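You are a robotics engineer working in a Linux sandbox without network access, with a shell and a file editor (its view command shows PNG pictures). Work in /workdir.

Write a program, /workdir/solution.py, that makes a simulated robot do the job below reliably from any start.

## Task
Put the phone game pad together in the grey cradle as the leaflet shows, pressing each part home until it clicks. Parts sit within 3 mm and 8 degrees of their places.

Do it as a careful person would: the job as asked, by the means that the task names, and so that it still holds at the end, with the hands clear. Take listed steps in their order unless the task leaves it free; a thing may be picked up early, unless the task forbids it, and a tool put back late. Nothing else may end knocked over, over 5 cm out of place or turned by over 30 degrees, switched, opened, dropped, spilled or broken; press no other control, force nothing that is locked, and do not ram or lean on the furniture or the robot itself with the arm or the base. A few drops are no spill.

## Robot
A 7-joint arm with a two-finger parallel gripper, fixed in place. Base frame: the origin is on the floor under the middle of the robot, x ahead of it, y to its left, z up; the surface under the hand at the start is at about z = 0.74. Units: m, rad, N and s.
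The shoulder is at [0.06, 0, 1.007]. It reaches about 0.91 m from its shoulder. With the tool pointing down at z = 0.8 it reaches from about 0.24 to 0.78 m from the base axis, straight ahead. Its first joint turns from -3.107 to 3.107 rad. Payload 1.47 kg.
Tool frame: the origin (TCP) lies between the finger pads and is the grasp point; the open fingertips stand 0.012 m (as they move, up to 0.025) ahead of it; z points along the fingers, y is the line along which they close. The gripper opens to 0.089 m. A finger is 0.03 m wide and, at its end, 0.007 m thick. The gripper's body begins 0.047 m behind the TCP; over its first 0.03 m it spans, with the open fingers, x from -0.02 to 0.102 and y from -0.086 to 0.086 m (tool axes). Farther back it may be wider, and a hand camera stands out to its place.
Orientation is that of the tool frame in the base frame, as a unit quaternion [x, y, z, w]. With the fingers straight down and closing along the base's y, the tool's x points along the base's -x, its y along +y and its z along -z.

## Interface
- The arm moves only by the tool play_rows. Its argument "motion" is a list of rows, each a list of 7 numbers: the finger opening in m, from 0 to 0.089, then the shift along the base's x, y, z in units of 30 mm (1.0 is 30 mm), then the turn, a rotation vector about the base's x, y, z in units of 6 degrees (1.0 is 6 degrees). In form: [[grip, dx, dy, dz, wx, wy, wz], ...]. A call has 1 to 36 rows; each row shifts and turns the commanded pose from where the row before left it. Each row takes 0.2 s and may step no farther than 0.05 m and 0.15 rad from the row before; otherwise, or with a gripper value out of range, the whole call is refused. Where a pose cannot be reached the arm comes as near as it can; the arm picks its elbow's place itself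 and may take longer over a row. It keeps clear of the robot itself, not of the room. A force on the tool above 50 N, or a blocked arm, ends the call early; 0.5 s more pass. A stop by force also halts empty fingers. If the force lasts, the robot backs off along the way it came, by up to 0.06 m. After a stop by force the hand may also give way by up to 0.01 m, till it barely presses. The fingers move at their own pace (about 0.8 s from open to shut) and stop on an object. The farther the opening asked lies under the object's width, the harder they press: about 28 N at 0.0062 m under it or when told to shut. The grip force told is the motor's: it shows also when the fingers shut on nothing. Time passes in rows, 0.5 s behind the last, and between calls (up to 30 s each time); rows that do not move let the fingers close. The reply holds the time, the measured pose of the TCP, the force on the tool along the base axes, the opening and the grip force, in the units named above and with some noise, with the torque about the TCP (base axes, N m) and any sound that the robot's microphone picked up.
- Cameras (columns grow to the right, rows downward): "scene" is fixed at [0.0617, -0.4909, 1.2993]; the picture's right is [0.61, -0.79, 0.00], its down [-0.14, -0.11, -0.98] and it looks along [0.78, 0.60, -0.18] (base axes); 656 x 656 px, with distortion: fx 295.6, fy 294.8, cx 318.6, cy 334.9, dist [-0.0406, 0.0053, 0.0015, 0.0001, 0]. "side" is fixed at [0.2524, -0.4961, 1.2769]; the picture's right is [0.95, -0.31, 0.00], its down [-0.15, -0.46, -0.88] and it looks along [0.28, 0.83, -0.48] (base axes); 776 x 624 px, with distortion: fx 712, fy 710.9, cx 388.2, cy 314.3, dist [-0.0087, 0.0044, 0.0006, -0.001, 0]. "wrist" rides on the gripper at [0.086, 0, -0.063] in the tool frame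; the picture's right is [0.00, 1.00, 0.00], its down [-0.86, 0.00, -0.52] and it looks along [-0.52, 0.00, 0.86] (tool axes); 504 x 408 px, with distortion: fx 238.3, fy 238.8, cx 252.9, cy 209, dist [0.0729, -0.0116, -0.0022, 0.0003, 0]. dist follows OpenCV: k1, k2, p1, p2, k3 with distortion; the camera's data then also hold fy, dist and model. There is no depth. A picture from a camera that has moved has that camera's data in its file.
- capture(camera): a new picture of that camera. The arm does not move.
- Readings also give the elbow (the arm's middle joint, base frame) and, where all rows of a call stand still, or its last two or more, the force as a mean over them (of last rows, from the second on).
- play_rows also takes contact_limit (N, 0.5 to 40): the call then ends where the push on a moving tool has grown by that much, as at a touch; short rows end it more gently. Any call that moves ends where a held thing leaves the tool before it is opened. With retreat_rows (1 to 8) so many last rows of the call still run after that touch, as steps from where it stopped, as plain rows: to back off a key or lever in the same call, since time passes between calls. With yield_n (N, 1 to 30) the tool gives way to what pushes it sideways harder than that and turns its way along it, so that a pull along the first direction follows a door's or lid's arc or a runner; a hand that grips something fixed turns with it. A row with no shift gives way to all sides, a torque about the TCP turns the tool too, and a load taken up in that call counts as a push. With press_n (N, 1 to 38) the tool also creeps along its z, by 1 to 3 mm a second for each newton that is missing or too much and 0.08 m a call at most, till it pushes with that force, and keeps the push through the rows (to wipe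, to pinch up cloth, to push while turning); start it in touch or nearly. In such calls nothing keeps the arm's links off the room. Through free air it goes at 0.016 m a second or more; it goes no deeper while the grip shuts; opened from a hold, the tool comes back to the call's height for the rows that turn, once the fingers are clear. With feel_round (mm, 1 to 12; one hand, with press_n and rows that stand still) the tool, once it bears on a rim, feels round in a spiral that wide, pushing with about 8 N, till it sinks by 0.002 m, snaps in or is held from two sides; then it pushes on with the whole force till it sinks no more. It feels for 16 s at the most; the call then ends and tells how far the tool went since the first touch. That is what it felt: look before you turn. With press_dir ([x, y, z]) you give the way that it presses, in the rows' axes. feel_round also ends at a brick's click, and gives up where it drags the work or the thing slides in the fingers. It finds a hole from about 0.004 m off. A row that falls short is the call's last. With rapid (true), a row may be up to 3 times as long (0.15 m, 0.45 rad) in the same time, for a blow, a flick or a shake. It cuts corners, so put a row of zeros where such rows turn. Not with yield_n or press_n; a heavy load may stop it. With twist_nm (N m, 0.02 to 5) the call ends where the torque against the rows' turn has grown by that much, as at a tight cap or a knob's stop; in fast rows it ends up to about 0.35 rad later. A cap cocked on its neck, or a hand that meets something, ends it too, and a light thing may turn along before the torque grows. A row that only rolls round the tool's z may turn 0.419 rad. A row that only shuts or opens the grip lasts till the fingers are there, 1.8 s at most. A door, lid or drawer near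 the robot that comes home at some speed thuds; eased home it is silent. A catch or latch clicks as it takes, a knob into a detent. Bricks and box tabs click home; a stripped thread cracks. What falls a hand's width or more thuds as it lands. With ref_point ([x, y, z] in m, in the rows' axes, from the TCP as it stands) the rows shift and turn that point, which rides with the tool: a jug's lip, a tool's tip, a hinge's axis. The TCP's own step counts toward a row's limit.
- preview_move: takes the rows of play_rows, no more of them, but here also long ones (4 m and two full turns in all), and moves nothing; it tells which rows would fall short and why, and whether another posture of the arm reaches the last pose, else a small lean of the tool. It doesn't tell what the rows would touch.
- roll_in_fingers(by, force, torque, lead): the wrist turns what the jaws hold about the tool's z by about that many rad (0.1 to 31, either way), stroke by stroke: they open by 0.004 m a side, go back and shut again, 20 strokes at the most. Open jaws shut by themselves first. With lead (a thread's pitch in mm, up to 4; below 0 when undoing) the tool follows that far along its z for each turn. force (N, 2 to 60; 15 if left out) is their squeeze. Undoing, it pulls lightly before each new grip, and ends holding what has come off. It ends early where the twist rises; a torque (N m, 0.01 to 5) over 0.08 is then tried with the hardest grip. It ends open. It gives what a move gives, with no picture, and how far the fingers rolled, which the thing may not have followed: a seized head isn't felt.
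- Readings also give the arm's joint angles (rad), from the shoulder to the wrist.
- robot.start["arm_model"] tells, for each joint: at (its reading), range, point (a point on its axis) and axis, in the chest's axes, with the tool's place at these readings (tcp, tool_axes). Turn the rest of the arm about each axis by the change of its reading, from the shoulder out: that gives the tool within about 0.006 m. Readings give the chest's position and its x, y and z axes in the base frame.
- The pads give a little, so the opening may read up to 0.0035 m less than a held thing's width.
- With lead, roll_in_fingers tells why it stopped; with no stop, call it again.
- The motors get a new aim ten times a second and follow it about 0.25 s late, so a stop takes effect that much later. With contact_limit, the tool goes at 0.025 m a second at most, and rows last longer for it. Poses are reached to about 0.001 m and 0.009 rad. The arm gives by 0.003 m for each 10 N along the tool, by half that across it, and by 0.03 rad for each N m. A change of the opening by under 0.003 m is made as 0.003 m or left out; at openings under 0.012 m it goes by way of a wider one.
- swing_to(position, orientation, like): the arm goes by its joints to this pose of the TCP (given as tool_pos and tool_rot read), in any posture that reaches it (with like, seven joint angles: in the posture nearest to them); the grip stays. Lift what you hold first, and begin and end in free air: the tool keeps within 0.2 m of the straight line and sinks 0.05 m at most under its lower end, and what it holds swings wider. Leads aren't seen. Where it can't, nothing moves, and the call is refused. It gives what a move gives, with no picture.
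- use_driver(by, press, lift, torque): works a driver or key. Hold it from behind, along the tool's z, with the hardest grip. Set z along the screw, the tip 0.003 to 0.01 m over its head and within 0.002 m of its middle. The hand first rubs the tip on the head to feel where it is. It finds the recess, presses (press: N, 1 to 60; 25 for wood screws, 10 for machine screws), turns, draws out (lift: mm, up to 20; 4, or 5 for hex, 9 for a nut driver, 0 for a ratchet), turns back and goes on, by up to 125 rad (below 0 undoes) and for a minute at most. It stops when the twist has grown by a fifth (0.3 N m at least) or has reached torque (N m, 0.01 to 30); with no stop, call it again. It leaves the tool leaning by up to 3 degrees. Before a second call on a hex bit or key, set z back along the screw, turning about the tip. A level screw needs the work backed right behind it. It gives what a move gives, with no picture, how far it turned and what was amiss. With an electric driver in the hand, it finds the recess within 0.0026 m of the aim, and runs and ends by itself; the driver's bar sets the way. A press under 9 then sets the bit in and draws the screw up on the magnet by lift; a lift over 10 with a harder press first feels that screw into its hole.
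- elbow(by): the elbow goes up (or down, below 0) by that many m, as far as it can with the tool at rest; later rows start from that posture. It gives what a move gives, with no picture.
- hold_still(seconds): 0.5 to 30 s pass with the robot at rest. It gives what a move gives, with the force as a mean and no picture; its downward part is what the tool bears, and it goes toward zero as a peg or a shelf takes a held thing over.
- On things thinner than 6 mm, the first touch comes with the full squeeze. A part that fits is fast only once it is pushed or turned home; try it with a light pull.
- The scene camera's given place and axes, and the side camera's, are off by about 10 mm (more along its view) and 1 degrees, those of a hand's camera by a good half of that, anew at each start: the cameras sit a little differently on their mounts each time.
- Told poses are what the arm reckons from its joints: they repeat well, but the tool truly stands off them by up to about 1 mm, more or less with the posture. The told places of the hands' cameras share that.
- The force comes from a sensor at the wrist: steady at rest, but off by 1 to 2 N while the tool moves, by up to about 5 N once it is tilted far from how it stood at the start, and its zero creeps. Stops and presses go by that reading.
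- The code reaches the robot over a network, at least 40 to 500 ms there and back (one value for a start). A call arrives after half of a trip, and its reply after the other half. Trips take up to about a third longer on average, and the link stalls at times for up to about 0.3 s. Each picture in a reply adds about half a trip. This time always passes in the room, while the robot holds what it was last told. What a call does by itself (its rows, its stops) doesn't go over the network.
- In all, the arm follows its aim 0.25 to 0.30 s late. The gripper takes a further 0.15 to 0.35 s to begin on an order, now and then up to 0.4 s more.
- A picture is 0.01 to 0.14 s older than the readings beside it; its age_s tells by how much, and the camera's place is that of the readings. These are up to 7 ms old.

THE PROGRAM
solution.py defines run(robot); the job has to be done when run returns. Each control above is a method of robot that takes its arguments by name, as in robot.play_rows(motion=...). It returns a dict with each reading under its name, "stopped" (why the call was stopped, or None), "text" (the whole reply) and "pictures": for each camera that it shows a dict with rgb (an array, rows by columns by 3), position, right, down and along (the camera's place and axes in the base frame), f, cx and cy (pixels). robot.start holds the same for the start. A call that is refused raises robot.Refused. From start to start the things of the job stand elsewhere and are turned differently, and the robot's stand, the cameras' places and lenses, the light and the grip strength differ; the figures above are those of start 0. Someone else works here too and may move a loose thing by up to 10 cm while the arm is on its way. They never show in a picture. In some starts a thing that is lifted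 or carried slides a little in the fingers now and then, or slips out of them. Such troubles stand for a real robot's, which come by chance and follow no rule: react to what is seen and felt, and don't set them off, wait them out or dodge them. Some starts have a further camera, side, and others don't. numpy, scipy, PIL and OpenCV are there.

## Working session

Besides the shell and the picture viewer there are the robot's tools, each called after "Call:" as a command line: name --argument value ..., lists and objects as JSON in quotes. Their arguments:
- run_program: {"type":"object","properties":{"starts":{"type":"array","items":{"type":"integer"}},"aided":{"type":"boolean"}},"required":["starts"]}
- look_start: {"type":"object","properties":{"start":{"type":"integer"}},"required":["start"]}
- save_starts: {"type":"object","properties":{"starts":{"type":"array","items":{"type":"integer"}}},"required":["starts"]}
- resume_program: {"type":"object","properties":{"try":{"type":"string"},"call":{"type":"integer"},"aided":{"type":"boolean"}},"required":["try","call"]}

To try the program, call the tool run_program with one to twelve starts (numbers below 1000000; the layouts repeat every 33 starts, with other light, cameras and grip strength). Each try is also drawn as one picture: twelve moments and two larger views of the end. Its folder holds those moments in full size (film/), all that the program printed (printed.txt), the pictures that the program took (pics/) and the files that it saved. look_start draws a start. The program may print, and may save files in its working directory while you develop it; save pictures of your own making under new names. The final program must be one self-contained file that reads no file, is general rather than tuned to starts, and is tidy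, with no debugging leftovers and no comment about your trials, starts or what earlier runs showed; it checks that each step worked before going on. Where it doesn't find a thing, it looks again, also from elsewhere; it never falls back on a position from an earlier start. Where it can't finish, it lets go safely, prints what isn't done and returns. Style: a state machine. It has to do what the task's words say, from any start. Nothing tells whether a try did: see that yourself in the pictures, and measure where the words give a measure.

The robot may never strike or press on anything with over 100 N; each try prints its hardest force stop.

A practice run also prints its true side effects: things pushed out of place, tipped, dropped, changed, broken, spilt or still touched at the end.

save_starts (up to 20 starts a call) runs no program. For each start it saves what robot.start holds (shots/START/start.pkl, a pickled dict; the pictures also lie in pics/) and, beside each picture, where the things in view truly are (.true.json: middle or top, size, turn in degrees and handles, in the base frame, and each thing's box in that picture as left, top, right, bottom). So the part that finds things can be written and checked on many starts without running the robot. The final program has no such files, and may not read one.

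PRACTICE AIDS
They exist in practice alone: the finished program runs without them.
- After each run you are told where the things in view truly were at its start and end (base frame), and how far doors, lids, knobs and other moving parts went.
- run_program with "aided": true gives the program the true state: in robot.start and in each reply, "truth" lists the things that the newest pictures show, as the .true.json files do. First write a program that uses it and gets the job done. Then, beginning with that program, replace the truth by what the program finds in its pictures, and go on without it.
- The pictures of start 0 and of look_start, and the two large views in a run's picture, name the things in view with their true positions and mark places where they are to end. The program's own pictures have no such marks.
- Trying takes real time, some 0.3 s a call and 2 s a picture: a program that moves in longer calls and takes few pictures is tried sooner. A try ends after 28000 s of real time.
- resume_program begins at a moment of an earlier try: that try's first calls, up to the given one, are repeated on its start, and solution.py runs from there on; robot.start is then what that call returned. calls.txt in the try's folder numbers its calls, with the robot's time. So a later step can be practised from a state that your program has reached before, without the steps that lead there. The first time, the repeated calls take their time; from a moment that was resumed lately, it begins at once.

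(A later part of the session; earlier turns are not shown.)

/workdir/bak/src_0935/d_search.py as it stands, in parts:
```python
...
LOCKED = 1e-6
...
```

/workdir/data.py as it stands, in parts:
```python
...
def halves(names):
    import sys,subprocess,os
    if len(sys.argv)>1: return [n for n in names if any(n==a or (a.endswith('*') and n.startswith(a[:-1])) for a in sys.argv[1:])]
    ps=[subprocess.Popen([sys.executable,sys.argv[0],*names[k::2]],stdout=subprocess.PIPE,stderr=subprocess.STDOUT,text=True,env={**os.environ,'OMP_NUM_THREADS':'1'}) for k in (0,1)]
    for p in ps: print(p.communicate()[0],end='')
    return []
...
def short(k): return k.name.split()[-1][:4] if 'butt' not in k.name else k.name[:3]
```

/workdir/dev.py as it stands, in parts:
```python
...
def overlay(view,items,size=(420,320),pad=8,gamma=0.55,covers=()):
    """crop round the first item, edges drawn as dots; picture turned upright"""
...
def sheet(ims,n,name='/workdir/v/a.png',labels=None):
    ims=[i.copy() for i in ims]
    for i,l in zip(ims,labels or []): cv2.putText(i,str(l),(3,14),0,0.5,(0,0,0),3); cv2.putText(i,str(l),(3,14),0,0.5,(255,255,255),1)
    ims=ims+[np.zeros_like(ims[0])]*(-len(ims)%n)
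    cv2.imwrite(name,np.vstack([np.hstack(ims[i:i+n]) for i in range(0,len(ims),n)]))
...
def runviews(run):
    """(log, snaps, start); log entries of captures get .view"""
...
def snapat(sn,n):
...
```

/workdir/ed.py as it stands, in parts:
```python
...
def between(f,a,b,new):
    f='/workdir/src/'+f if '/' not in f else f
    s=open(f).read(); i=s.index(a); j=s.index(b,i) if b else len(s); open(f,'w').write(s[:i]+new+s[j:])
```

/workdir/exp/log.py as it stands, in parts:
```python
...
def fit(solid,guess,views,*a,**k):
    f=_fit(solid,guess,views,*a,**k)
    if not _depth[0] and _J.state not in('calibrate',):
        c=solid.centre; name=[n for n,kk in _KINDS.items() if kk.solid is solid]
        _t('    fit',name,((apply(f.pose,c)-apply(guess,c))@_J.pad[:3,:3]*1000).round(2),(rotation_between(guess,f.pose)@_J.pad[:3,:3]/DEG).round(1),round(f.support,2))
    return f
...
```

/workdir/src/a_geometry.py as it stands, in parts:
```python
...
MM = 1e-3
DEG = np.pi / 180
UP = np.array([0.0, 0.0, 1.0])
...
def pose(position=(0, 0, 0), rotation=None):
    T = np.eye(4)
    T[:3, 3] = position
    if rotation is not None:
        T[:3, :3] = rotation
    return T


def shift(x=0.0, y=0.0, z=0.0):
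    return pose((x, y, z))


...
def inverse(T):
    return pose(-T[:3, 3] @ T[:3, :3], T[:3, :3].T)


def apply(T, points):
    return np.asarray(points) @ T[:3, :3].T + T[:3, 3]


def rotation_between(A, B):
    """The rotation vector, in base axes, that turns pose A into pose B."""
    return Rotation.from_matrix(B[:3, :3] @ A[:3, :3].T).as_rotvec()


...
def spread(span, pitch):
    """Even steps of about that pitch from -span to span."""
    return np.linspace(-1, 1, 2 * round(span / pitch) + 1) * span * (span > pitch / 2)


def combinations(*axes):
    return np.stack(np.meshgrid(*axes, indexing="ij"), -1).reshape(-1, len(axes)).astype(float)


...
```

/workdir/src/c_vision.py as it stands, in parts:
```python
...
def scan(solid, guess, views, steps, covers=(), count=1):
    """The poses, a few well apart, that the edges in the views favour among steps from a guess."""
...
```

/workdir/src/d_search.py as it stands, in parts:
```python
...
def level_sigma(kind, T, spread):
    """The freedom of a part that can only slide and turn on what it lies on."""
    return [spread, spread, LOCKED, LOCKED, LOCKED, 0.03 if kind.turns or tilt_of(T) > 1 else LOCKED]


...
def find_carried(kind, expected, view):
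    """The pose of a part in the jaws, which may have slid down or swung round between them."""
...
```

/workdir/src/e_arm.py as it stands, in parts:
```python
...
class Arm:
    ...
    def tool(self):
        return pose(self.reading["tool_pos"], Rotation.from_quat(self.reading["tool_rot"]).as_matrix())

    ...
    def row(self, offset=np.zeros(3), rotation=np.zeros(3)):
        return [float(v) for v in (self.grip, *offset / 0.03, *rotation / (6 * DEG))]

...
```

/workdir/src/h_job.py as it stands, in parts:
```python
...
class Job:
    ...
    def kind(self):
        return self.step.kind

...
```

```bash
cd /workdir && cat src/g_plan.py; cat t23.py; cat exp/log.py; cat mk.py
```

```text
# ---------------------------------------------------------------- choosing grasps

LEANS = np.array([0, 12, -12, 25, -25, 33, -33, -45, -57, -62]) * DEG
ASKEW = np.array([0, 12, -12, 22, -22, 31, -31]) * DEG  # the part swings round, some or all the way, as the jaws close
PAD_WIDTH, PAD_LENGTH = 0.03, 0.036
SPARE = 8 * MM  # the fingers come down this much wider than they must

# tool: the pose of the hand that takes the part; part: its pose once the jaws have squared it
GRASP = np.dtype([("tool", float, (4, 4)), ("part", float, (4, 4)), ("lean", float), ("askew", float),
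                  ("width", float), ("opening", float), ("cost", float)])
# goal: the pose in which the part is let go, which is its seat if `home`, else on the bench
Plan = namedtuple("Plan", "grasp goal home")


def hold_of(grasp):
    """The tool's pose in the frame of the part."""
    return np.linalg.inv(grasp.part) @ grasp.tool


def pinches(patch, lean):
    """Places for the middle of the fingertips on a side of a part, seen along the closing line.

    Gives places, centres of contact and costs: a deep grip in the middle of part and pad is cheap.
    """
    along, back = np.array([np.cos(lean), np.sin(lean)]), np.array([-np.sin(lean), np.cos(lean)])
    low, high = patch.min(0), patch.max(0)
    steps = np.maximum((2.5 * MM, 0.7 * MM), (high - low) / 25)
    count = int(((high[0] - low[0]) / 2 + PAD_WIDTH) / steps[0])
    corners = grid((low[0] + high[0]) / 2 + steps[0] * np.arange(-count, count + 1),
                   np.arange(high[1] - 3.5 * MM, low[1] - 6 * MM, -steps[1]))[..., :2].reshape(-1, 2)
    tips = corners + along * np.copysign(PAD_WIDTH / 2, lean)
    offsets = patch - tips[:, None]
    depths = np.min([offsets @ back, PAD_WIDTH / 2 - np.abs(offsets @ along), PAD_LENGTH - offsets @ back], 0)
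    firm = depths.max(1) > 3 * MM
    tips, depths = tips[firm], depths[firm]
    contacts = (depths > 0) @ patch / (depths > 0).sum(1, keepdims=True)
    shallow = np.clip(1 - depths.max(1) / (9 * MM), 0, 1)
    return tips, contacts, (4 * shallow ** 2 + 12 * np.abs(contacts[:, 0]) + 1.2 * abs(lean)
                            + 25 * np.abs((contacts - tips) @ along) + 10 * (contacts - tips) @ back)


def flanks(thing):
    """The ways to close on a part's first block along a level line.

    Gives the part's squared pose, a level frame with y along that line, points on the block's
    side in that frame's x and z, and the width.
    """
    kind, solid = thing.kind, thing.kind.solid
    if kind.turns:
        ways = [(thing.pose, turn(z=yaw * DEG)) for yaw in range(0, 360, 90)]
    else:
        ways = [(thing.pose @ turn(z=yaw * DEG), np.eye(4)) for yaw in range(0, 360, 15)]
    if np.ptp(solid.blocks[0].vertices[:, 2]) > solid.high[2] - 0.5 * MM:
        ways += [(thing.pose, ON_FRONT), (thing.pose, ON_BACK)]
    for T, way in ways:
        block = apply(inverse(way), solid.blocks[0].vertices)
        closing, width = (T @ way)[:3, 1], np.ptp(block[:, 1])
        if abs(closing[2]) > (0.5 if kind.turns or tilt_of(T) < 1 else 0.14) or width > 0.07:
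            continue
        level = unit(closing * (1, 1, 0))
        part = about_middle(solid, T, turn(*np.cross(closing, level)))
        frame = shift(*middle(thing)) @ turn(z=np.arctan2(-level[0], level[1]))
        side = block[block[:, 1] > block[:, 1].max() - 0.1 * MM]
        xs, zs = (np.linspace(side[:, k].min(), side[:, k].max(), int(np.ptp(side[:, k]) / MM) + 1) for k in (0, 2))
        patch = apply(inverse(frame) @ part @ way, grid(xs, zs).reshape(-1, 3)[:, [0, 2, 1]])
        yield part, frame, patch[:, ::2], width


def grasps(thing, bench):
    """All grasps of a part that keep the fingertips off the bench or card under it."""
    solid = thing.kind.solid
    ground = min(CARD, apply(thing.pose, solid.hull)[:, 2].min() - bench)
    found = [np.zeros(0, GRASP)]
    for (part, frame, patch, width), lean in itertools.product(flanks(thing), LEANS):
        tips, contacts, costs = pinches(patch, lean)
        lowest = frame[2, 3] + tips[:, 1] - abs(np.sin(lean)) * PAD_WIDTH / 2 - bench
        tools = np.tile(hand_down(0, lean) @ shift(z=-fingertip(width)), (len(tips), 1, 1))
        tools[:, [0, 2], 3] += tips
        pivots = apply(frame, contacts[:, :1] * (1, 0, 0))
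        for askew in ASKEW if lean < -20 * DEG and (thing.kind.turns or tilt_of(part) > 1) else ASKEW[:1]:
            swings = np.tile(turn(z=askew), (len(tips), 1, 1))
            swings[:, :3, 3] = pivots - apply(turn(z=askew), pivots)
            batch = np.zeros(len(tips), GRASP)
            batch["tool"], batch["part"], batch["lean"] = swings @ frame @ tools, swings @ part, lean
            batch["askew"], batch["width"] = askew, width
            batch["opening"] = min(WIDEST, width / np.cos(askew) + 1.4 * PAD_WIDTH * abs(np.tan(askew)) + SPARE)
            batch["cost"] = costs + 3 * abs(askew) + (askew != 0) + 0.8 * (lowest < CARD)
            margin = np.ptp(patch[:, 0]) / 2 - width / 2 * abs(np.tan(askew)) - 0.012
            found.append(batch[(lowest > ground + MM) & ((askew == 0) | (np.abs(contacts[:, 0]) < max(margin, 2 * MM)))])
    return np.concatenate(found).view(np.recarray)


class Planner:
    """Finds a grasp of a part that also serves to put it in its seat, or else nearer to that."""

    def __init__(self, kinematics, pad, others):
        self.kinematics, self.pad, self.others = kinematics, pad, others
        self.relief = Relief(pad, others)

    def strains(self, relief, tools, openings, gap):
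        """How awkward each pose and opening is, inf unless the hand has that gap and gets there."""
        strains = np.full(len(tools), np.inf)
        for opening in set(openings):
            alike = openings == opening
            strains[alike] = np.where(relief.hand_gap(tools[alike], opening) > gap, 0, np.inf)
        for rise in (0, 0.03):
            clear = strains < np.inf
            strains[clear] += self.kinematics.strains(shift(z=rise) @ tools[clear]) / 2
        return strains

    def picks(self, thing, failed=()):
        """The grasps that the hand has room and reach for, in batches, cheapest first."""
        relief, hull = Relief(self.pad, self.others + [thing]), thing.kind.solid.hull
        found = grasps(thing, self.pad[2, 3])
        for tool in failed:
            found.cost += np.abs(found.tool - tool).max((1, 2)) < 0.1
        found = found[np.argsort(found.cost)]
        room = min(0, self.relief.gap([thing.pose], hull)[0]) - 3 * MM
        for first in range(0, len(found), 2000):
            batch = found[first:first + 2000]
            batch = batch[self.relief.gap(batch.part, hull) > room]
            batch.cost += self.strains(relief, batch.tool, batch.opening, 0.5 * MM)
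            if (batch.cost < np.inf).any():
                yield batch[np.argsort(batch.cost)][:np.sum(batch.cost < np.inf)]

    def direct(self, thing, seat, failed=()):
        """A plan that takes the part straight to its seat, if there is one."""
        kind = thing.kind
        goals = np.array([seat @ turn(z=yaw) for yaw in np.arange(0, 360, 360 / (kind.turns or 4)) * DEG])
        steepest = 63 * DEG if kind is BOARD else 34 * DEG
        for batch in self.picks(thing, failed):
            batch, ends = np.repeat(batch, len(goals)), np.tile(goals, (len(batch), 1, 1))
            tools = ends @ hold_of(batch)
            leans = np.arccos(-tools[:, 2, 2].clip(-1, 1))
            usable = leans < steepest
            costs = np.where(usable, batch.cost + 0.5 * leans + 0.1 * np.abs(tools[:, :3, 1] @ self.pad[:3, 0]), np.inf)
            costs[usable] += self.strains(self.relief, tools[usable], batch.width[usable] + 0.5 * MM, MM - kind.drop)
            if costs.min() < np.inf:
                return Plan(batch[costs.argmin()], ends[costs.argmin()], True)
        return None

    def turnovers(self, thing, failed):
        """Ways to put the part down as near to upright as can be, best first.

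        Each is a grasp, the part's pose when let go over the origin and its pose once settled.
        """
        kind, options = thing.kind, {}
        for batch in self.picks(thing, failed):
            for grasp in batch[np.unique(np.c_[batch.lean, hold_of(batch)[:, :3].reshape(-1, 12)].round(3),
                                         axis=0, return_index=True)[1]]:
                to_part = inverse(hold_of(grasp))
                axes = (hand_down(0) @ to_part)[:3, :3]
                axis = axes[:, 2 if abs(axes[1, 2]) < 0.5 else 0]
                for wanted in wrap(np.arctan2(axis[0], axis[2]) + np.arange(4) * np.pi / 2):
                    lean = np.clip(wanted, LEANS.min(), LEANS.max())
                    held, settled = hand_down(0, lean) @ to_part, hand_down(0, wanted) @ to_part
                    corner = -fingertip(grasp.width) * np.cos(lean) - PAD_WIDTH / 2 * abs(np.sin(lean))
                    cost = grasp.cost - 5 * settled[2, 2] + 4 * abs(wanted - lean) + 0.3 * abs(lean)
                    key = tuple(np.round([wanted, *grasp.tool[:3, :3].ravel()], 1))
                    if abs(wanted - lean) < 29 * DEG and cost < options.get(key, (np.inf,))[0] \
                            and corner > apply(held, kind.solid.hull)[:, 2].min() + MM \
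                            and any(abs(settled[2, 2] - rest[2, 2]) < 0.1 for rest in kind.rests):
                        options[key] = cost, grasp, *[kind.resting(T, (0, 0, 0), 0) for T in (held, settled)]
            if len(options) > 30:
                break
        return [option[1:] for option in sorted(options.values(), key=lambda option: option[0])]

    def free_spots(self, radius):
        """Level frames on the bare bench in front of the mat with that much room round them."""
        places = grid(np.arange(-0.36, 0.37, 0.03), (-0.15, -0.18, -0.21, -0.24)).reshape(-1, 3)
        spots = np.array([self.pad @ pose(place) for place in places])
        ring = np.array([(r * np.cos(a), r * np.sin(a), 0) for a in np.arange(24) * 15 * DEG
                         for r in np.linspace(0, radius, 8)])
        costs = np.abs(np.linalg.norm(spots[:, :2, 3], axis=1) - 0.56) + 0.1 * (places[:, 1] > -0.17)
        spots = spots[np.argsort(costs)]
        return spots[self.relief.gap(spots, ring, wide=True) > -MM]

    def staged(self, thing, seat, failed=()):
        """A plan that puts the part on the bench, if possible so that it goes to its seat from there."""
        spots, fallback = self.free_spots(thing.kind.solid.radius + 0.02)[:24], None
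        for grasp, held, settled in self.turnovers(thing, failed)[:4]:
            for yaw in np.array([0, 4, 2, 6, 1, 3, 5, 7]) * 45 * DEG:
                frames = spots @ turn(z=yaw)
                strains = self.strains(self.relief, frames @ held @ hold_of(grasp),
                                       np.full(len(frames), grasp.width + SPARE), 0.3 * MM)
                if strains.min() < np.inf:
                    frame = frames[np.argmin(strains + 0.02 * np.arange(len(frames)))]
                    plan = Plan(grasp, frame @ held, False)
                    if self.direct(Thing(thing.kind, frame @ settled), seat):
                        return plan
                    fallback = fallback or plan
            if fallback:
                break
        return fallback

    def push(self, point):
        """The pose in which the shut fingertips bear on a point with most room."""
        yaws = yaw_of(self.pad) + np.arange(24) * 15 * DEG
        tools = np.array([shift(*point) @ hand_down(yaw) @ shift(z=-fingertip(0)) for yaw in yaws])
        merits = np.minimum(self.relief.hand_gap(tools, 0), 4 * MM) - MM * self.kinematics.strains(tools)
        return tools[np.argmax(merits + 0.1 * MM * np.cos(4 * (yaws - yaws[0])))]
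"""in-hand fits on logged runs: post-close and hover views; synthetic slides by moving the expectation"""
exec(open('data.py').read())
import sys
runs=sorted(d.split('/')[1] for d in glob.glob('runs/02*/log.pkl'))
for name in halves(runs):
    log,sn,st=runviews(name); row=[]; ok=[]
    for i,x in enumerate(sn[:-1]):
        if x[1]!='carry' or sn[i-1][1]!='pick': continue
        J=snapat(sn[:i+1],x[0]); k=J.kind; V=[e['view'] for e in log if 'view' in e and x[0]<=e['n']<=sn[i+1][0]]
        if len(V)<2: continue
        a,b=V[0],V[-1]; c=k.solid.centre
        e0=a.tool@inverse(J.hold); g=find_gripped(k,e0,a,J.plan.grasp.askew,solids(J.others)); hold=inverse(g.pose)@a.tool
        e1=b.tool@inverse(hold); f=find_carried(k,e1,b)
        F=np.c_[np.cross(b.tool[:3,1],UP),b.tool[:3,1],UP]
        d=(apply(f.pose,c)-apply(e1,c))@F*1000; r=rotation_between(e1,f.pose)@F/DEG
        txt=f"{x[0]}{short(k)} {g.support:.2f}>{f.support:.2f} {d.round(1)} r{r[1]:.0f}"
        if abs(d[2])>0.01 or np.linalg.norm(d)>0.8: row.append(txt)
        for s in (2,5):
            f2=find_carried(k,shift(z=s*MM)@e1,b); err=(apply(f2.pose,c)-apply(f.pose,c))@F*1000; ang=np.linalg.norm(rotation_between(f.pose,f2.pose)[:2])/DEG
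            good=np.hypot(*err[:2])<1 and abs(err[2])<1.5 and ang<4; ok.append(good)
            if not good: row.append(f"S{s}:{short(k)} {err.round(1)} {ang:.0f}")
    print(name,f'{sum(ok)}/{len(ok)}','|'.join(row).replace('  ',' ').replace('[ ','['),flush=True)


# ---- dev tail: logs calls, pictures and fits
import pickle, time, traceback, zlib
_LOG=[]; _TR=[]
def _t(*a): _TR.append(f'[{_R.n} t{_R.last["t"]:.0f}] '+' '.join(str(x) for x in a))
class _Proxy:
    def __init__(s,r): s.r=r; s.start=r.start; s.Refused=r.Refused; s.n=0; s.last=r.start
    def __getattr__(s,name):
        f=getattr(s.r,name)
        def call(**k):
            r=f(**k); s.n+=1; s.last=r if 't' in r else s.last
            e={kk:v for kk,v in r.items() if kk not in('pictures','text')}
            pic=r['pictures'].get(k.get('camera')) if name=='capture' else None
            _LOG.append(dict(n=s.n,name=name,args={kk:(v if kk!='motion' else len(v)) for kk,v in k.items()},reply=e,pic=pic,state=_J.state,step=len(_J.seated),mount=_J.arm.mount))
            if name=='swing_to': _t('  swing',np.round(k['like'],1),'held' if _J.hold is not None else '')
            if name=='capture' or not(r['stopped'] or r.get('heard') or set(k)-{'motion'} or len(k['motion'])==1):
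                if r.get('heard'): _t('    heard in capture',r['heard'])
            elif _J.state in('seat','press','set_down') or r.get('stopped') or r.get('heard') or (_J.state=='pick' and name=='play_rows'):
                d=''
                if _J.state in('seat','press') and _J.plan is not None:
                    tool=pose(r['tool_pos'],Rotation.from_quat(r['tool_rot']).as_matrix())
                    ref=_J.socket@_J.hold if _J.state=='seat' and _J.hold is not None else _J.seat_pose
                    d=((tool[:3,3]-ref[:3,3])@_J.pad[:3,:3]*1000).round(1)
                _t('   ',{kk:v for kk,v in k.items() if kk not in('motion','press_dir','position','orientation','like')},d,'F',(np.array(r['contact_force'])@(_J.pad if _J.pad is not None else np.eye(4))[:3,:3]).round(1),'w',r['opening'],(r['stopped'] or '').replace('the force on the tool changed by as much as','lim')[:70],r.get('heard',''))
            return r
        return call
def _P(T): 
    L=inverse(_J.pad)@T; return f'{(L[:3,3]*1000).round(1)} y{yaw_of(L)/DEG:.1f} t{tilt_of(L)/DEG:.1f}'
def _wrap_state(name):
    f=getattr(Job,name)
    def g(self):
        self.state=name; t0=time.process_time(); _t(name.upper(),len(self.seated),self.kind.name)
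        _SN.append((_R.n,name,pickle.dumps(_snap(self))))
        try: return f(self)
        except Exception as e:
            _t('  !!',repr(e)[:150]); raise
        finally:
            if name=='calibrate' and self.grey is not None: _t('  pad',self.pad[:3,3].round(4),round(yaw_of(self.pad)/DEG,2),'mount',(self.arm.mount[:3,3]*1000).round(1))
            if name=='locate' and self.plan and self.part:
                g_=self.plan.grasp; H=hold_of(g_); T2=self.plan.goal@H
                _t('  at',_P(self.part.pose),'plan','home' if self.plan.home else 'BENCH '+_P(self.plan.goal),f'w{g_.width*1000:.0f}/{g_.opening*1000:.0f} l{g_.lean/DEG:.0f}>{np.arctan2(-T2[2,0],-T2[2,2])/DEG:.0f}',(apply(H,(0,0,fingertip(g_.width)))*1000).round(1),f'cpu{time.process_time()-t0:.0f}')
    setattr(Job,name,g)
_KINDS={k.name:k for k in [*SEARCH_ORDER,CRADLE,LEAFLET,HOLDER,BUMP]}; _SN=[]
def _snap(J):
    def enc(v):
        if isinstance(v,Thing): return ('T',v.kind.name,v.pose)
        if isinstance(v,Plan): return ('P',{n:np.array(v.grasp[n]) for n in GRASP.names},v.goal,v.home)
        if isinstance(v,View): return None
        if isinstance(v,list): return [enc(x) for x in v if not isinstance(x,View)]
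        return v
    return {k:enc(v) for k,v in J.__dict__.items() if k not in('robot','arm','pilot')},{k:v for k,v in J.arm.__dict__.items() if k not in('robot','reading','kinematics')}
def _unsnap(J,data):
    def dec(v):
        if isinstance(v,tuple) and v and isinstance(v[0],str) and v[0]=='T': return Thing(_KINDS[v[1]],v[2])
        if isinstance(v,tuple) and v and isinstance(v[0],str) and v[0]=='P':
            g=np.zeros(1,GRASP)
            for n in v[1]: g[n]=v[1][n]
            return Plan(g.view(np.recarray)[0],*v[2:])
        if isinstance(v,list): return [dec(x) for x in v]
        return v
    a,b=pickle.loads(data); J.__dict__.update({k:dec(v) for k,v in a.items()}); J.arm.__dict__.update(b)
for _s in State:
    if _s is not State.DONE: _wrap_state(_s.name.lower())
_fit=fit; _refine=refine; _find=find; _depth=[0]
def fit(solid,guess,views,*a,**k):
    f=_fit(solid,guess,views,*a,**k)
    if not _depth[0] and _J.state not in('calibrate',):
        c=solid.centre; name=[n for n,kk in _KINDS.items() if kk.solid is solid]
        _t('    fit',name,((apply(f.pose,c)-apply(guess,c))@_J.pad[:3,:3]*1000).round(2),(rotation_between(guess,f.pose)@_J.pad[:3,:3]/DEG).round(1),round(f.support,2))
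    return f
def refine(*a,**k):
    _depth[0]+=1
    try: f=_refine(*a,**k)
    finally: _depth[0]-=1
    _t('    refine',_P(f.pose),round(f.support,2)); return f
_examine=examine
def examine(*a,**k):
    _depth[0]+=1
    try: f=_examine(*a,**k)
    finally: _depth[0]-=1
    _t('    examine',_P(f.pose),round(f.support,2)); return f
def find(kind,*a,**k):
    m=_find(kind,*a,**k); _t('    find',kind.name,round(m.share,2),_P(m.pose)); return m
np.set_printoptions(suppress=True,linewidth=200)
def run(robot):
    global _R,_J
    _R=_Proxy(robot); _J=Job(_R); _J.state=''
    try:
        if 'RESUME' in globals():
            import base64
            _unsnap(_J,zlib.decompress(base64.b64decode(RESUME))); _R.n=RESUME_N; _J.run(State[RESUME_STATE.upper()])
        else: _J.run()
    except Exception: print(traceback.format_exc()[-1200:])
    finally:
        print('calls',_R.n,'t',round(_R.last['t']),'cpu',round(time.process_time()),'MB',__import__('resource').getrusage(0).ru_maxrss//1024)
        open('trace.txt','w').write('\n'.join(_TR)+'\n')
        pickle.dump((_LOG,_SN,{k:v for k,v in robot.start.items() if k!='pictures'}),open('log.pkl','wb'))
"""dev: python mk.py [final] [resume RUN CALL] [exp/file.py ...] [NAME=value ...] -> solution.py"""
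import sys,glob,pickle,zlib,base64
a=sys.argv[1:]
s=''.join(open(f).read() for f in sorted(glob.glob('/workdir/src/*.py')))
if 'final' not in a:
    s+=open('/workdir/exp/log.py').read()
    if 'resume' in a:
        run,call=a[a.index('resume')+1:][:2]
        d=glob.glob(f'/workdir/runs/{run}*')[0]; log,sn,st=pickle.load(open(d+'/log.pkl','rb'))
        n,name,data=[x for x in sn if x[0]==int(call)][-1]
        s+=f'\nRESUME={base64.b64encode(zlib.compress(data))!r}\nRESUME_N={n}\nRESUME_STATE={name!r}\n'; print(d,n,name)
    s+='\n'+''.join(x+'\n' for x in a if '=' in x)+''.join(open(x).read() for x in a if x.endswith('.py'))
compile(s,'solution.py','exec'); open('/workdir/solution.py','w').write(s)
```

```bash
cd /workdir && cat ed.py data.py | head -90; diff <(cat bak/src_1215/h_job.py) src/h_job.py | head -80; ls runs | tr '\n' ' '; free -m; nproc
```

```text
def sub(f,a,b,n=1):
    f='/workdir/src/'+f if '/' not in f else f
    s=open(f).read(); assert s.count(a)>=1,(f,a); assert n==0 or s.count(a)==1,('many',a); open(f,'w').write(s.replace(a,b))
def between(f,a,b,new):
    f='/workdir/src/'+f if '/' not in f else f
    s=open(f).read(); i=s.index(a); j=s.index(b,i) if b else len(s); open(f,'w').write(s[:i]+new+s[j:])
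"""dev: datasets of e4"""
exec(open('/workdir/dev.py').read())
import glob
STARTS=[9,21,2,16,24,26,31,7,1,3,22,12]
def dataset(s):
    f=sorted(glob.glob(f'/workdir/runs/01[12]_start{s}/log.pkl'))[-1]
    log,info,start=pickle.load(open(f,'rb')); return log,info,start
def mkview(e,mount=np.eye(4)):
    tag,pic,tool,op,tr=e[:5]; v=View(pic); v.tool=tool; v.pose=tool@CAMERA_IN_TOOL@mount; v.covers=[(fingers(op),tool)]; v.tag=tag; v.truth=tr; return v
CAL=pickle.load(open('/workdir/calib.pkl','rb'))
TRUTHKIND={'pad shell':SHELL,'rumble motor':MOTOR,'pouch cell':CELL,'pad circuit board':BOARD,'stick module':STICK,'pad cover':COVER,'steering key':KEY,'thumb cap':CAP,'red button':RED_BUTTON,**{k+' button':v for k,v in BUTTONS.items()}}
def views_of(s):
    log,info,st=dataset(s); mount,pad,_=CAL[s]; return [mkview(e,mount) for e in log],pad,st
def survey_set(name):
    d=pickle.load(open(f'/workdir/sv/{name}.pkl','rb')); V=[]
    for e in d['views']:
        v=View.__new__(View); v.__dict__.update(e); v.rgb=v.rgb.astype(np.float32); v.covers=[(fingers(WIDEST),v.tool)]; V.append(v)
    d['views']=V; d['seated']=[Thing(KINDS[n],T) for n,T in d['seated']]; return d
def survey_names(): return sorted(f.split('/')[-1][:-4] for f in glob.glob('/workdir/sv/*.pkl'))
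def halves(names):
    import sys,subprocess,os
    if len(sys.argv)>1: return [n for n in names if any(n==a or (a.endswith('*') and n.startswith(a[:-1])) for a in sys.argv[1:])]
    ps=[subprocess.Popen([sys.executable,sys.argv[0],*names[k::2]],stdout=subprocess.PIPE,stderr=subprocess.STDOUT,text=True,env={**os.environ,'OMP_NUM_THREADS':'1'}) for k in (0,1)]
    for p in ps: print(p.communicate()[0],end='')
    return []
def close_set(name):
    out=pickle.load(open(f'/workdir/cv/{name}.pkl','rb'))
    for d in out:
        V=[]
        for e in d['views']:
            v=View.__new__(View); v.__dict__.update(e); v.rgb=v.rgb.astype(np.float32); v.covers=[(fingers(WIDEST),v.tool)]; V.append(v)
        d['views']=V; d['kind']=KINDS[d['kind']]; d['others']=[Thing(KINDS[n],T) for n,T in d['others']]
    return out
def close_names(): return sorted(f.split('/')[-1][:-4] for f in glob.glob('/workdir/cv/*.pkl') if len(pickle.load(open(f,'rb'))))
def short(k): return k.name.split()[-1][:4] if 'butt' not in k.name else k.name[:3]
49a50
>         self.bumps = []     # what the fingers have met
60c61
<                 state = State.RECOVER if self.setbacks <= MOST_SETBACKS + 2 else State.DONE
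---
>                 state = State.RECOVER if self.setbacks <= MOST_SETBACKS + 3 else State.DONE
99c100
<         return Planner(self.arm.kinematics, self.pad, self.others)
---
>         return Planner(self.arm.kinematics, self.pad, self.others + self.bumps)
102c103
<         load = np.zeros((0, 3)) if self.hold is None else apply(inverse(self.hold), self.kind.solid.hull)
---
>         load = np.zeros((0, 3)) if self.hold is None else apply(inverse(self.hold), self.kind.solid.skin)
121c122
<         reach = 0.13 + kind.solid.radius / 2
---
>         radius = kind.solid.radius
124,125c125,128
<             views = [self.see(centre, reach, 20)]
<             views.append(self.see(centre, reach, 45, unlike=[unit(centre - views[0].eye)]))
---
>             views = []
>             for slant in (20, 45):
>                 views.append(self.see(centre, 0.13 + radius / 2, slant, radius=radius,
>                                       unlike=[unit(centre - view.eye) for view in views]))
132c135
<                 T, found = settle(kind, T, views, bench, covers), support > 0.9
---
>                 T, found = settle(kind, T, views, bench, covers), support > 0.65
236a240
>             self.bumps = []
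257a262
>             self.bumps += under_fingers(arm.tool, arm.opening)
264,266c269,272
<         error = inverse(target) @ arm.tool
<         self.hold = hold_of(grasp) @ shift(error[0, 3], 0, error[2, 3])
<         arm.look()
---
>         view, error = arm.look(), inverse(target) @ arm.tool
>         expected = view.tool @ inverse(hold_of(grasp) @ shift(error[0, 3], 0, error[2, 3]))
>         self.part = Thing(self.kind, find_gripped(self.kind, expected, view, grasp.askew, solids(self.others)).pose)
>         self.hold = inverse(self.part.pose) @ view.tool
271c277
<         arm, solid = self.arm, self.kind.solid
---
>         arm = self.arm
276,280c282
<         expected = view.tool @ inverse(self.hold)
<         if self.plan.grasp.askew:
<             near, yaws = spread(4 * MM, MM), np.linspace(0.1, -1.1, 45) * self.plan.grasp.askew
<             expected = scan(solid, expected, [view], combinations(near, near, 0, 0, 0, yaws))[0].pose
<         found = fit(solid, expected, [view], level_sigma(self.kind, expected, MM))
---
>         found = find_carried(self.kind, view.tool @ inverse(self.hold), view)
285c287
<         self.socket = self.sight_seat(view, [(solid, found.pose)]) @ way_round
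---
>         self.socket = self.sight_seat(view, [(self.kind.solid, found.pose)]) @ way_round
291c293
<         arm.move(shift(z=-0.004) @ self.plan.goal @ self.hold, stride=0.003, contact_limit=2)
---
>         arm.move(shift(z=-0.008) @ self.plan.goal @ self.hold, stride=0.003, contact_limit=2)
294c296
<         return State.LOCATE
---
>         return State.LOCATE if self.setbacks <= MOST_SETBACKS else State.FINISH
306c308,309
<             return self.latched or (-3 * MM < offset[2] < kind.entry and np.linalg.norm(offset[:2]) < 3.5 * MM)
---
>             return self.latched or (-3 * MM < offset[2] < kind.entry + 0.8 * MM * min(self.misses, 2)
>                                     and np.linalg.norm(offset[:2]) < 3.5 * MM)
311,312d313
<         if kind is not SHELL and not kind.drop and (entered() or self.misses):
<             self.push_home([10, 16, 24])
313a315,316
>         if went_in and kind is not SHELL and not kind.drop:
>             self.push_home([10, 16, 24])
357c360
<         """Chooses where to take up the work again after a setback."""
002_start1 004_start19 005_start19 006_start19 007_start19 008_start19 009_start19 010_start19 011_start21 011_start9 012_start1 012_start12 012_start16 012_start2 012_start22 012_start24 012_start26 012_start3 012_start31 012_start7 013_start16 013_start29 013_start3 014_start3 015_start29 015_start3 016_start3 017_start29 017_start3 018_start33 018_start34 018_start35 018_start40 018_start41 018_start43 018_start52 018_start56 019_start34 019_start52 020_start66 020_start67 020_start68 020_start70 020_start71 020_start72 020_start73 020_start74 020_start75 020_start82 020_start87 020_start97                total        used        free      shared  buff/cache   available
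Mem:            3984         356        3241          13         614        3628
Swap:              0           0           0
2
```

```bash
cd /workdir && cat dev.py | head -80; cat t15.py
```

```text
"""dev: load the sections as one namespace"""
import glob as _g
for _f in sorted(_g.glob('/workdir/src/*.py')): exec(compile(open(_f).read(),_f,'exec'))
np.set_printoptions(precision=4,suppress=True,linewidth=170)
def overlay(view,items,size=(420,320),pad=8,gamma=0.55,covers=()):
    """crop round the first item, edges drawn as dots; picture turned upright"""
    uvs=[]
    for solid,T in items:
        e=solid.edges(apply(inverse(T),view.eye),0.8/238); P=apply(T,e.points); uvs.append(view.project(P[~view.hides(P,covers)]))
    box=view.project(apply(items[0][1],items[0][0].hull)); lo=box.min(0)-pad; hi=box.max(0)+pad; s=min(size[0]/(hi-lo)[0],size[1]/(hi-lo)[1]); c=(lo+hi)/2
    A=np.array([[-s,0,size[0]/2+c[0]*s],[0,-s,size[1]/2+c[1]*s]]); im=cv2.warpAffine((255*(np.clip(view.rgb[:,:,::-1],0,255)/255.)**gamma).astype(np.uint8),A,size,flags=cv2.INTER_CUBIC)
    for uv,col in zip(uvs,[(255,0,255),(0,255,0),(255,255,0),(0,0,255)]*9):
        for q in uv@A[:,:2].T+A[:,2]: cv2.circle(im,(int(q[0]*8),int(q[1]*8)),8,col,-1,cv2.LINE_AA,3)
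    return im
def sheet(ims,n,name='/workdir/v/a.png',labels=None):
    ims=[i.copy() for i in ims]
    for i,l in zip(ims,labels or []): cv2.putText(i,str(l),(3,14),0,0.5,(0,0,0),3); cv2.putText(i,str(l),(3,14),0,0.5,(255,255,255),1)
    ims=ims+[np.zeros_like(ims[0])]*(-len(ims)%n)
    cv2.imwrite(name,np.vstack([np.hstack(ims[i:i+n]) for i in range(0,len(ims),n)]))
import pickle
def runlog(run):
    import glob; return pickle.load(open(glob.glob(f'/workdir/runs/{run:03d}_*/log.pkl')[0],'rb'))
def crop(rgb,box=(100,130,404,408),s=1.5,gamma=0.5):
    x0,y0,x1,y1=box; return cv2.resize((255*(np.asarray(rgb)[y0:y1,x0:x1,::-1][::-1,::-1]/255.)**gamma).astype(np.uint8),None,fx=s,fy=s,interpolation=cv2.INTER_CUBIC)
def runviews(run):
    """(log, snaps, start); log entries of captures get .view"""
    import glob; d=sorted(glob.glob(f'/workdir/runs/{run}*'))[0]
    log,sn,st=pickle.load(open(d+'/log.pkl','rb')); last=st
    for e in log:
        if 'tool_pos' in e['reply']: last=e['reply']
        if e['pic'] is not None and e['args']['camera']=='wrist':
            v=View(e['pic']); v.tool=pose(last['tool_pos'],v.pose[:3,:3]@CAMERA_IN_TOOL[:3,:3].T); v.pose=v.tool@CAMERA_IN_TOOL@e['mount']; v.covers=[(fingers(last['opening']),v.tool)]
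            v.truth=e['reply'].get('truth'); v.n=e['n']; v.state=e['state']; v.step=e['step']; e['view']=v
    return log,sn,st
KINDS={k.name:k for k in [*SEARCH_ORDER,CRADLE,LEAFLET,HOLDER,BUMP]}
def snapat(sn,n):
    import types
    def dec(v):
        if isinstance(v,tuple) and v and isinstance(v[0],str) and v[0]=='T': return Thing(KINDS[v[1]],v[2])
        if isinstance(v,tuple) and v and isinstance(v[0],str) and v[0]=='P':
            g=np.zeros(1,GRASP)
            for k in v[1]: g[k]=v[1][k]
            return Plan(g.view(np.recarray)[0],*v[2:])
        if isinstance(v,list): return [dec(x) for x in v]
        return v
    a,b=pickle.loads([x for x in sn if x[0]<=n][-1][2]); J=Job.__new__(Job); J.__dict__.update({k:dec(v) for k,v in a.items()}); J.arm=types.SimpleNamespace(**b); return J
def full(v,gamma=0.6,s=1): return cv2.resize((255*(v.rgb[::-1,::-1,::-1]/255.)**gamma).astype(np.uint8),None,fx=s,fy=s,interpolation=cv2.INTER_CUBIC)
"""in-hand motion by truth"""
exec(open('data.py').read())
import sys
for d in sorted(sum([glob.glob(f'runs/{a}*/log.pkl') for a in sys.argv[1:]],[])):
    name=d.split('/')[1]; log,sn,st=runviews(name); out=[]; prev=None
    for e in log:
        if 'view' not in e or e['state'] not in('pick','carry','seat') or not e['view'].truth: continue
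        v=e['view']; k=STEPS[min(e['step'],16)].kind
        c=[t for t in v.truth if TRUTHKIND.get(t['name']) is k]
        if not c: continue
        t=min(c,key=lambda t:np.linalg.norm(t['centre']-v.tool[:3,3])); p=apply(inverse(v.tool),t['centre'])*1000
        if e['state']=='pick': prev=p,t['tilt']
        elif prev is not None:
            dp=p-prev[0]
            if np.linalg.norm(dp)>0.9 or t['tilt']>2: out.append(f"{e['n']}:{k.name[:5]} {dp.round(1)} t{prev[1]:.0f}>{t['tilt']:.0f}")
    print(name,' | '.join(out).replace('  ',' '))
```

```bash
cd /workdir && cp -r src bak/src_1225 && python - <<'E'
from ed import *
between('d_search.py','def find_gripped','def find_holder','''def find_carried(kind, expected, view, askew):
    """The pose of a part in the jaws, which may have turned as they shut and slid down since."""
    solid, closing = kind.solid, view.tool[:3, 1]
    if askew:
        near, yaws = spread(4 * MM, MM), np.linspace(0.1, -1.1, 45) * askew
        expected = scan(solid, expected, [view], combinations(near, near, 0, 0, 0, yaws))[0].pose
    still = fit(solid, expected, [view], level_sigma(kind, expected, 0.5 * MM))
    swing = 0.25 * (solid.radius > 0.035)
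    axes = np.c_[np.cross(closing, UP), closing, UP]
    steps = combinations(0, 0, np.arange(-11, 4, 0.5) * MM, 0, spread(swing, MM / solid.radius), 0)
    guess = scan(solid, expected, [view], (steps.reshape(-1, 3) @ axes.T).reshape(-1, 6))[0].pose
    slid = fit(solid, guess, [view], [0.1 * MM, 0.3 * MM, 2 * MM, LOCKED, LOCKED + swing / 10, 0.01],
               pose(apply(guess, solid.centre), axes))
    shoved = np.linalg.norm(apply(still.pose, solid.centre) - apply(expected, solid.centre)) > 1.3 * MM
    return slid if slid.support > still.support * (0.9 if shoved else 1.35) else still


''')
E
cat > t23.py <<'E'
"""in-hand fits on logged runs: hover views; synthetic slides by moving the expectation"""
exec(open('data.py').read())
import sys
runs=sorted(d.split('/')[1] for d in glob.glob('runs/02*/log.pkl')+glob.glob('runs/017*/log.pkl')+glob.glob('runs/018*43/log.pkl'))
for name in halves(runs):
    log,sn,st=runviews(name); row=[]; ok=[]
    for i,x in enumerate(sn[:-1]):
        if x[1]!='carry' or sn[i-1][1]!='pick': continue
        try: J=snapat(sn[:i+1],x[0])
        except Exception: continue
        k=J.kind; V=[e['view'] for e in log if 'view' in e and x[0]<e['n']<=sn[i+1][0]]
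        if len(V)<1: continue
        b=V[-1]; c=k.solid.centre; ask=J.plan.grasp.askew
        e1=b.tool@inverse(J.hold); f=find_carried(k,e1,b,ask)
        F=np.c_[np.cross(b.tool[:3,1],UP),b.tool[:3,1],UP]
        d=(apply(f.pose,c)-apply(e1,c))@F*1000; r=rotation_between(e1,f.pose)@F/DEG
        txt=f"{x[0]}{short(k)}{'*'*(ask!=0)} {f.support:.2f} {d.round(1)} r{r[1]:.0f}"
        if abs(d[2])>0.01 or np.linalg.norm(d)>0.8: row.append(txt)
        if ask: continue
        for s in (2,5):
            f2=find_carried(k,shift(z=s*MM)@e1,b,0); err=(apply(f2.pose,c)-apply(f.pose,c))@F*1000; ang=np.linalg.norm(rotation_between(f.pose,f2.pose)[:2])/DEG
            good=np.hypot(*err[:2])<1 and abs(err[2])<1.5 and ang<4; ok.append(good)
            if not good: row.append(f"S{s}:{short(k)} {err.round(1)}")
    print(name,f'{sum(ok)}/{len(ok)}','|'.join(row).replace('  ',' ').replace('[ ','['),flush=True)
E
time OMP_NUM_THREADS=1 python t23.py
```

```text
Traceback (most recent call last):
  File "/workdir/t23.py", line 17, in <module>
    txt=f"{x[0]}{short(k)}{'*'*(ask!=0)} {f.support:.2f} {d.round(1)} r{r[1]:.0f}"
                           ~~~^^~~~~~~~
TypeError: can't multiply sequence by non-int of type 'numpy.bool'
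Traceback (most recent call last):
  File "/workdir/t23.py", line 17, in <module>
    txt=f"{x[0]}{short(k)}{'*'*(ask!=0)} {f.support:.2f} {d.round(1)} r{r[1]:.0f}"
                           ~~~^^~~~~~~~
TypeError: can't multiply sequence by non-int of type 'numpy.bool'
real	0m3.604s
user	0m3.973s
sys	0m0.854s
```

```bash
cd /workdir && sed -i "s/'\*'\*(ask!=0)/'*'*int(ask!=0)/" t23.py && time OMP_NUM_THREADS=1 python t23.py
```

```text
017_start29 27/34 110moto 0.82 [0.8 0.1 0. ] r0|265red 0.58 [0. -0.2 1.8] r-0|324ora 0.64 [-0.  0.  2.2] r-0|S2:tea [-0.7 0.4 2. ]|S2:whi [-0.2 0.1 2. ]|S5:whi [-0.1 0.  2. ]|S2:pur [-0.8 0.1 2. ]|S5:pur [0.2 0.1 -1.6]|417cap 0.53 [0.9 -0.1 0. ] r-0|S2:cap [-2. -0.2 2. ]|S5:clip [-0.5 -0.2 0.4]
018_start43 26/34 S2:moto [-0.9 0.3 2. ]|S2:modu [-1.3 0.1 2. ]|S2:red [0. 0.1 2. ]|S5:red [-0.1 0.  2.2]|S2:ora [-0.  0.2 2. ]|S2:tea [0.1 0.3 2. ]|S2:pur [0.2 0.2 2. ]|S2:cap [-1.  0.3 2. ]
020_start68 2/2 72shel 0.40 [-0.7 0.1 -4.8] r-0
020_start71 14/16 S2:moto [-0.8 0.1 2. ]|S2:cell [-1.6 0.1 2. ]
020_start73 24/32 S2:moto [0.5 -0.1 2. ]|195moto 0.75 [1.2 0.2 0. ] r-0|S2:moto [-1.2 -0.1 0.5]|S5:moto [-1.2 -0.1 0.5]|252boar* 0.75 [-0.9 -0.3 0. ] r-0|S2:red [-1.7 -0.  2. ]|S5:red [0.5 -0.1 5. ]|S2:ora [-0.4 0.2 2. ]|S2:tea [-0.7 -0.8 2. ]|S2:whi [-0.1 -0.3 2. ]
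020_start82 24/36 145cell 0.96 [0.8 0. 0. ] r-0|S2:cell [-1.7 0.3 2. ]|S2:red [-0.8 0.9 2. ]|S2:ora [-0.5 -0.2 2. ]|S2:tea [0.4 0.1 2. ]|S5:tea [1.1 0.2 5. ]|S2:tea [-1.3 0.4 2. ]|S2:whi [-0. -0.1 2. ]|S5:whi [-0. -0.1 1.9]|S2:pur [-0.1 0.1 -1.7]|S5:pur [-0.1 -0.1 -1.6]|S2:cap [-1.5 0.2 2. ]|S5:clip [0.3 -0.1 5. ]
020_start97 26/34 112moto 0.79 [0.9 0.1 0. ] r0|134moto 0.39 [-1.1 0.5 -0. ] r-0|S2:moto [0.8 0.2 2. ]|S5:moto [1.1 0.1 1. ]|293cove 0.63 [-0.5 0.  0.6] r3|S2:red [-1.8 0.2 2. ]|428ora 0.43 [1.1 0.2 0. ] r-0|S2:ora [-1.3 -0.2 2. ]|S5:ora [-1.1 -0.3 2.5]|467tea 0.52 [-0.1 -0.2 -6.3] r-0|S2:tea [0.5 0.2 8.3]|S5:tea [1.  0.4 11.3]|486tea 0.56 [-0.5 -0.7 -0. ] r-0|S2:whi [-1.5 0.2 2. ]|602pur 0.63 [0. -0. -1.6] r0
017_start3 4/4 88moto 0.76 [0. -0.1 -1.6] r0
020_start67 21/34 S2:moto [-1.3 0.  2. ]|S2:moto [-0.8 0.1 2. ]|S2:modu [-1.7 0.  2. ]|271modu 0.73 [-0.9 0.3 -0. ] r0|S2:red [-0.2 -0.  2. ]|S5:red [0.8 0. 5. ]|S2:ora [0. 0.1 2. ]|S5:ora [-0.3 0.  2.4]|S2:tea [-0.6 0.3 2. ]|S5:tea [0.5 -0. -1.9]|S2:whi [0.2 0.1 2. ]|S5:whi [0.1 -0.1 2.2]|459pur 0.37 [0.8 -0.  0. ] r-0|S2:pur [-0.5 0.  2. ]|S2:cap [-1.4 0.1 2. ]
020_start70 22/32 216boar* 0.92 [-0.5 -0.6 0. ] r-0|300cove 0.66 [0.1 0.1 0.4] r2|S2:red [0.1 0.2 -1.6]|S5:red [0.1 0.2 -1.6]|S2:ora [-0.9 0.7 2. ]|S2:tea [0.2 0. -1.6]|S5:tea [0.2 0. -1.6]|S2:whi [-0.2 0.1 2. ]|510pur 0.50 [1.1 -0.2 0. ] r-0|S2:pur [-1.6 0.5 2. ]|S5:pur [-1.1 0.4 1.4]|S2:cap [-0.2 0.1 2. ]|S5:cap [-0.5 -0.1 5. ]
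020_start72 19/24 S2:moto [-0.9 0.1 2. ]|209boar* 0.91 [-0.9 -0.8 0. ] r-0|S2:cove [-0.2 0.1 2. ]|S2:red [-0.2 -0.4 2. ]|335key 0.66 [0. 0.1 0.5] r-0|S2:ora [-1.7 0.4 2. ]|S2:tea [-1.6 0.3 2. ]|398whi 0.67 [-0. -0.1 1.8] r0
020_start75 19/22 S2:cove [0. 0.2 2. ]|302red 0.51 [-0.2 -0.8 -0. ] r-0|S2:red [-0.7 0.8 2. ]|349ora 0.68 [-0. -0.1 1.9] r0|371tea 0.47 [0.9 -0.1 0. ] r-0|S2:tea [-1.3 -0.7 2. ]
020_start87 7/8 S2:moto [-1.  0.1 2. ]
real	0m41.843s
user	0m51.405s
sys	0m3.624s
```

```bash
cd /workdir && cat > t24.py <<'E'
"""show hover views of small parts"""
exec(open('data.py').read())
import sys
ims=[];labs=[]
for name in sys.argv[2:]:
    log,sn,st=runviews(name)
    for i,x in enumerate(sn[:-1]):
        if x[1]!='carry' or sn[i-1][1]!='pick': continue
        J=snapat(sn[:i+1],x[0]); k=J.kind; V=[e['view'] for e in log if 'view' in e and x[0]<e['n']<=sn[i+1][0]]
        if len(V)<1 or not any(s in k.name for s in sys.argv[1].split(',')): continue
        b=V[-1]; e1=b.tool@inverse(J.hold)
        ims.append(overlay(b,[(k.solid,e1)],size=(300,300),pad=14)); labs.append(f'{name[-2:]} {x[0]} l{J.plan.grasp.lean/DEG:.0f}')
sheet(ims,5,labels=labs)
E
OMP_NUM_THREADS=1 python t24.py button 017_start29 020_start97 020_start70
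```

```text
(no output)
```

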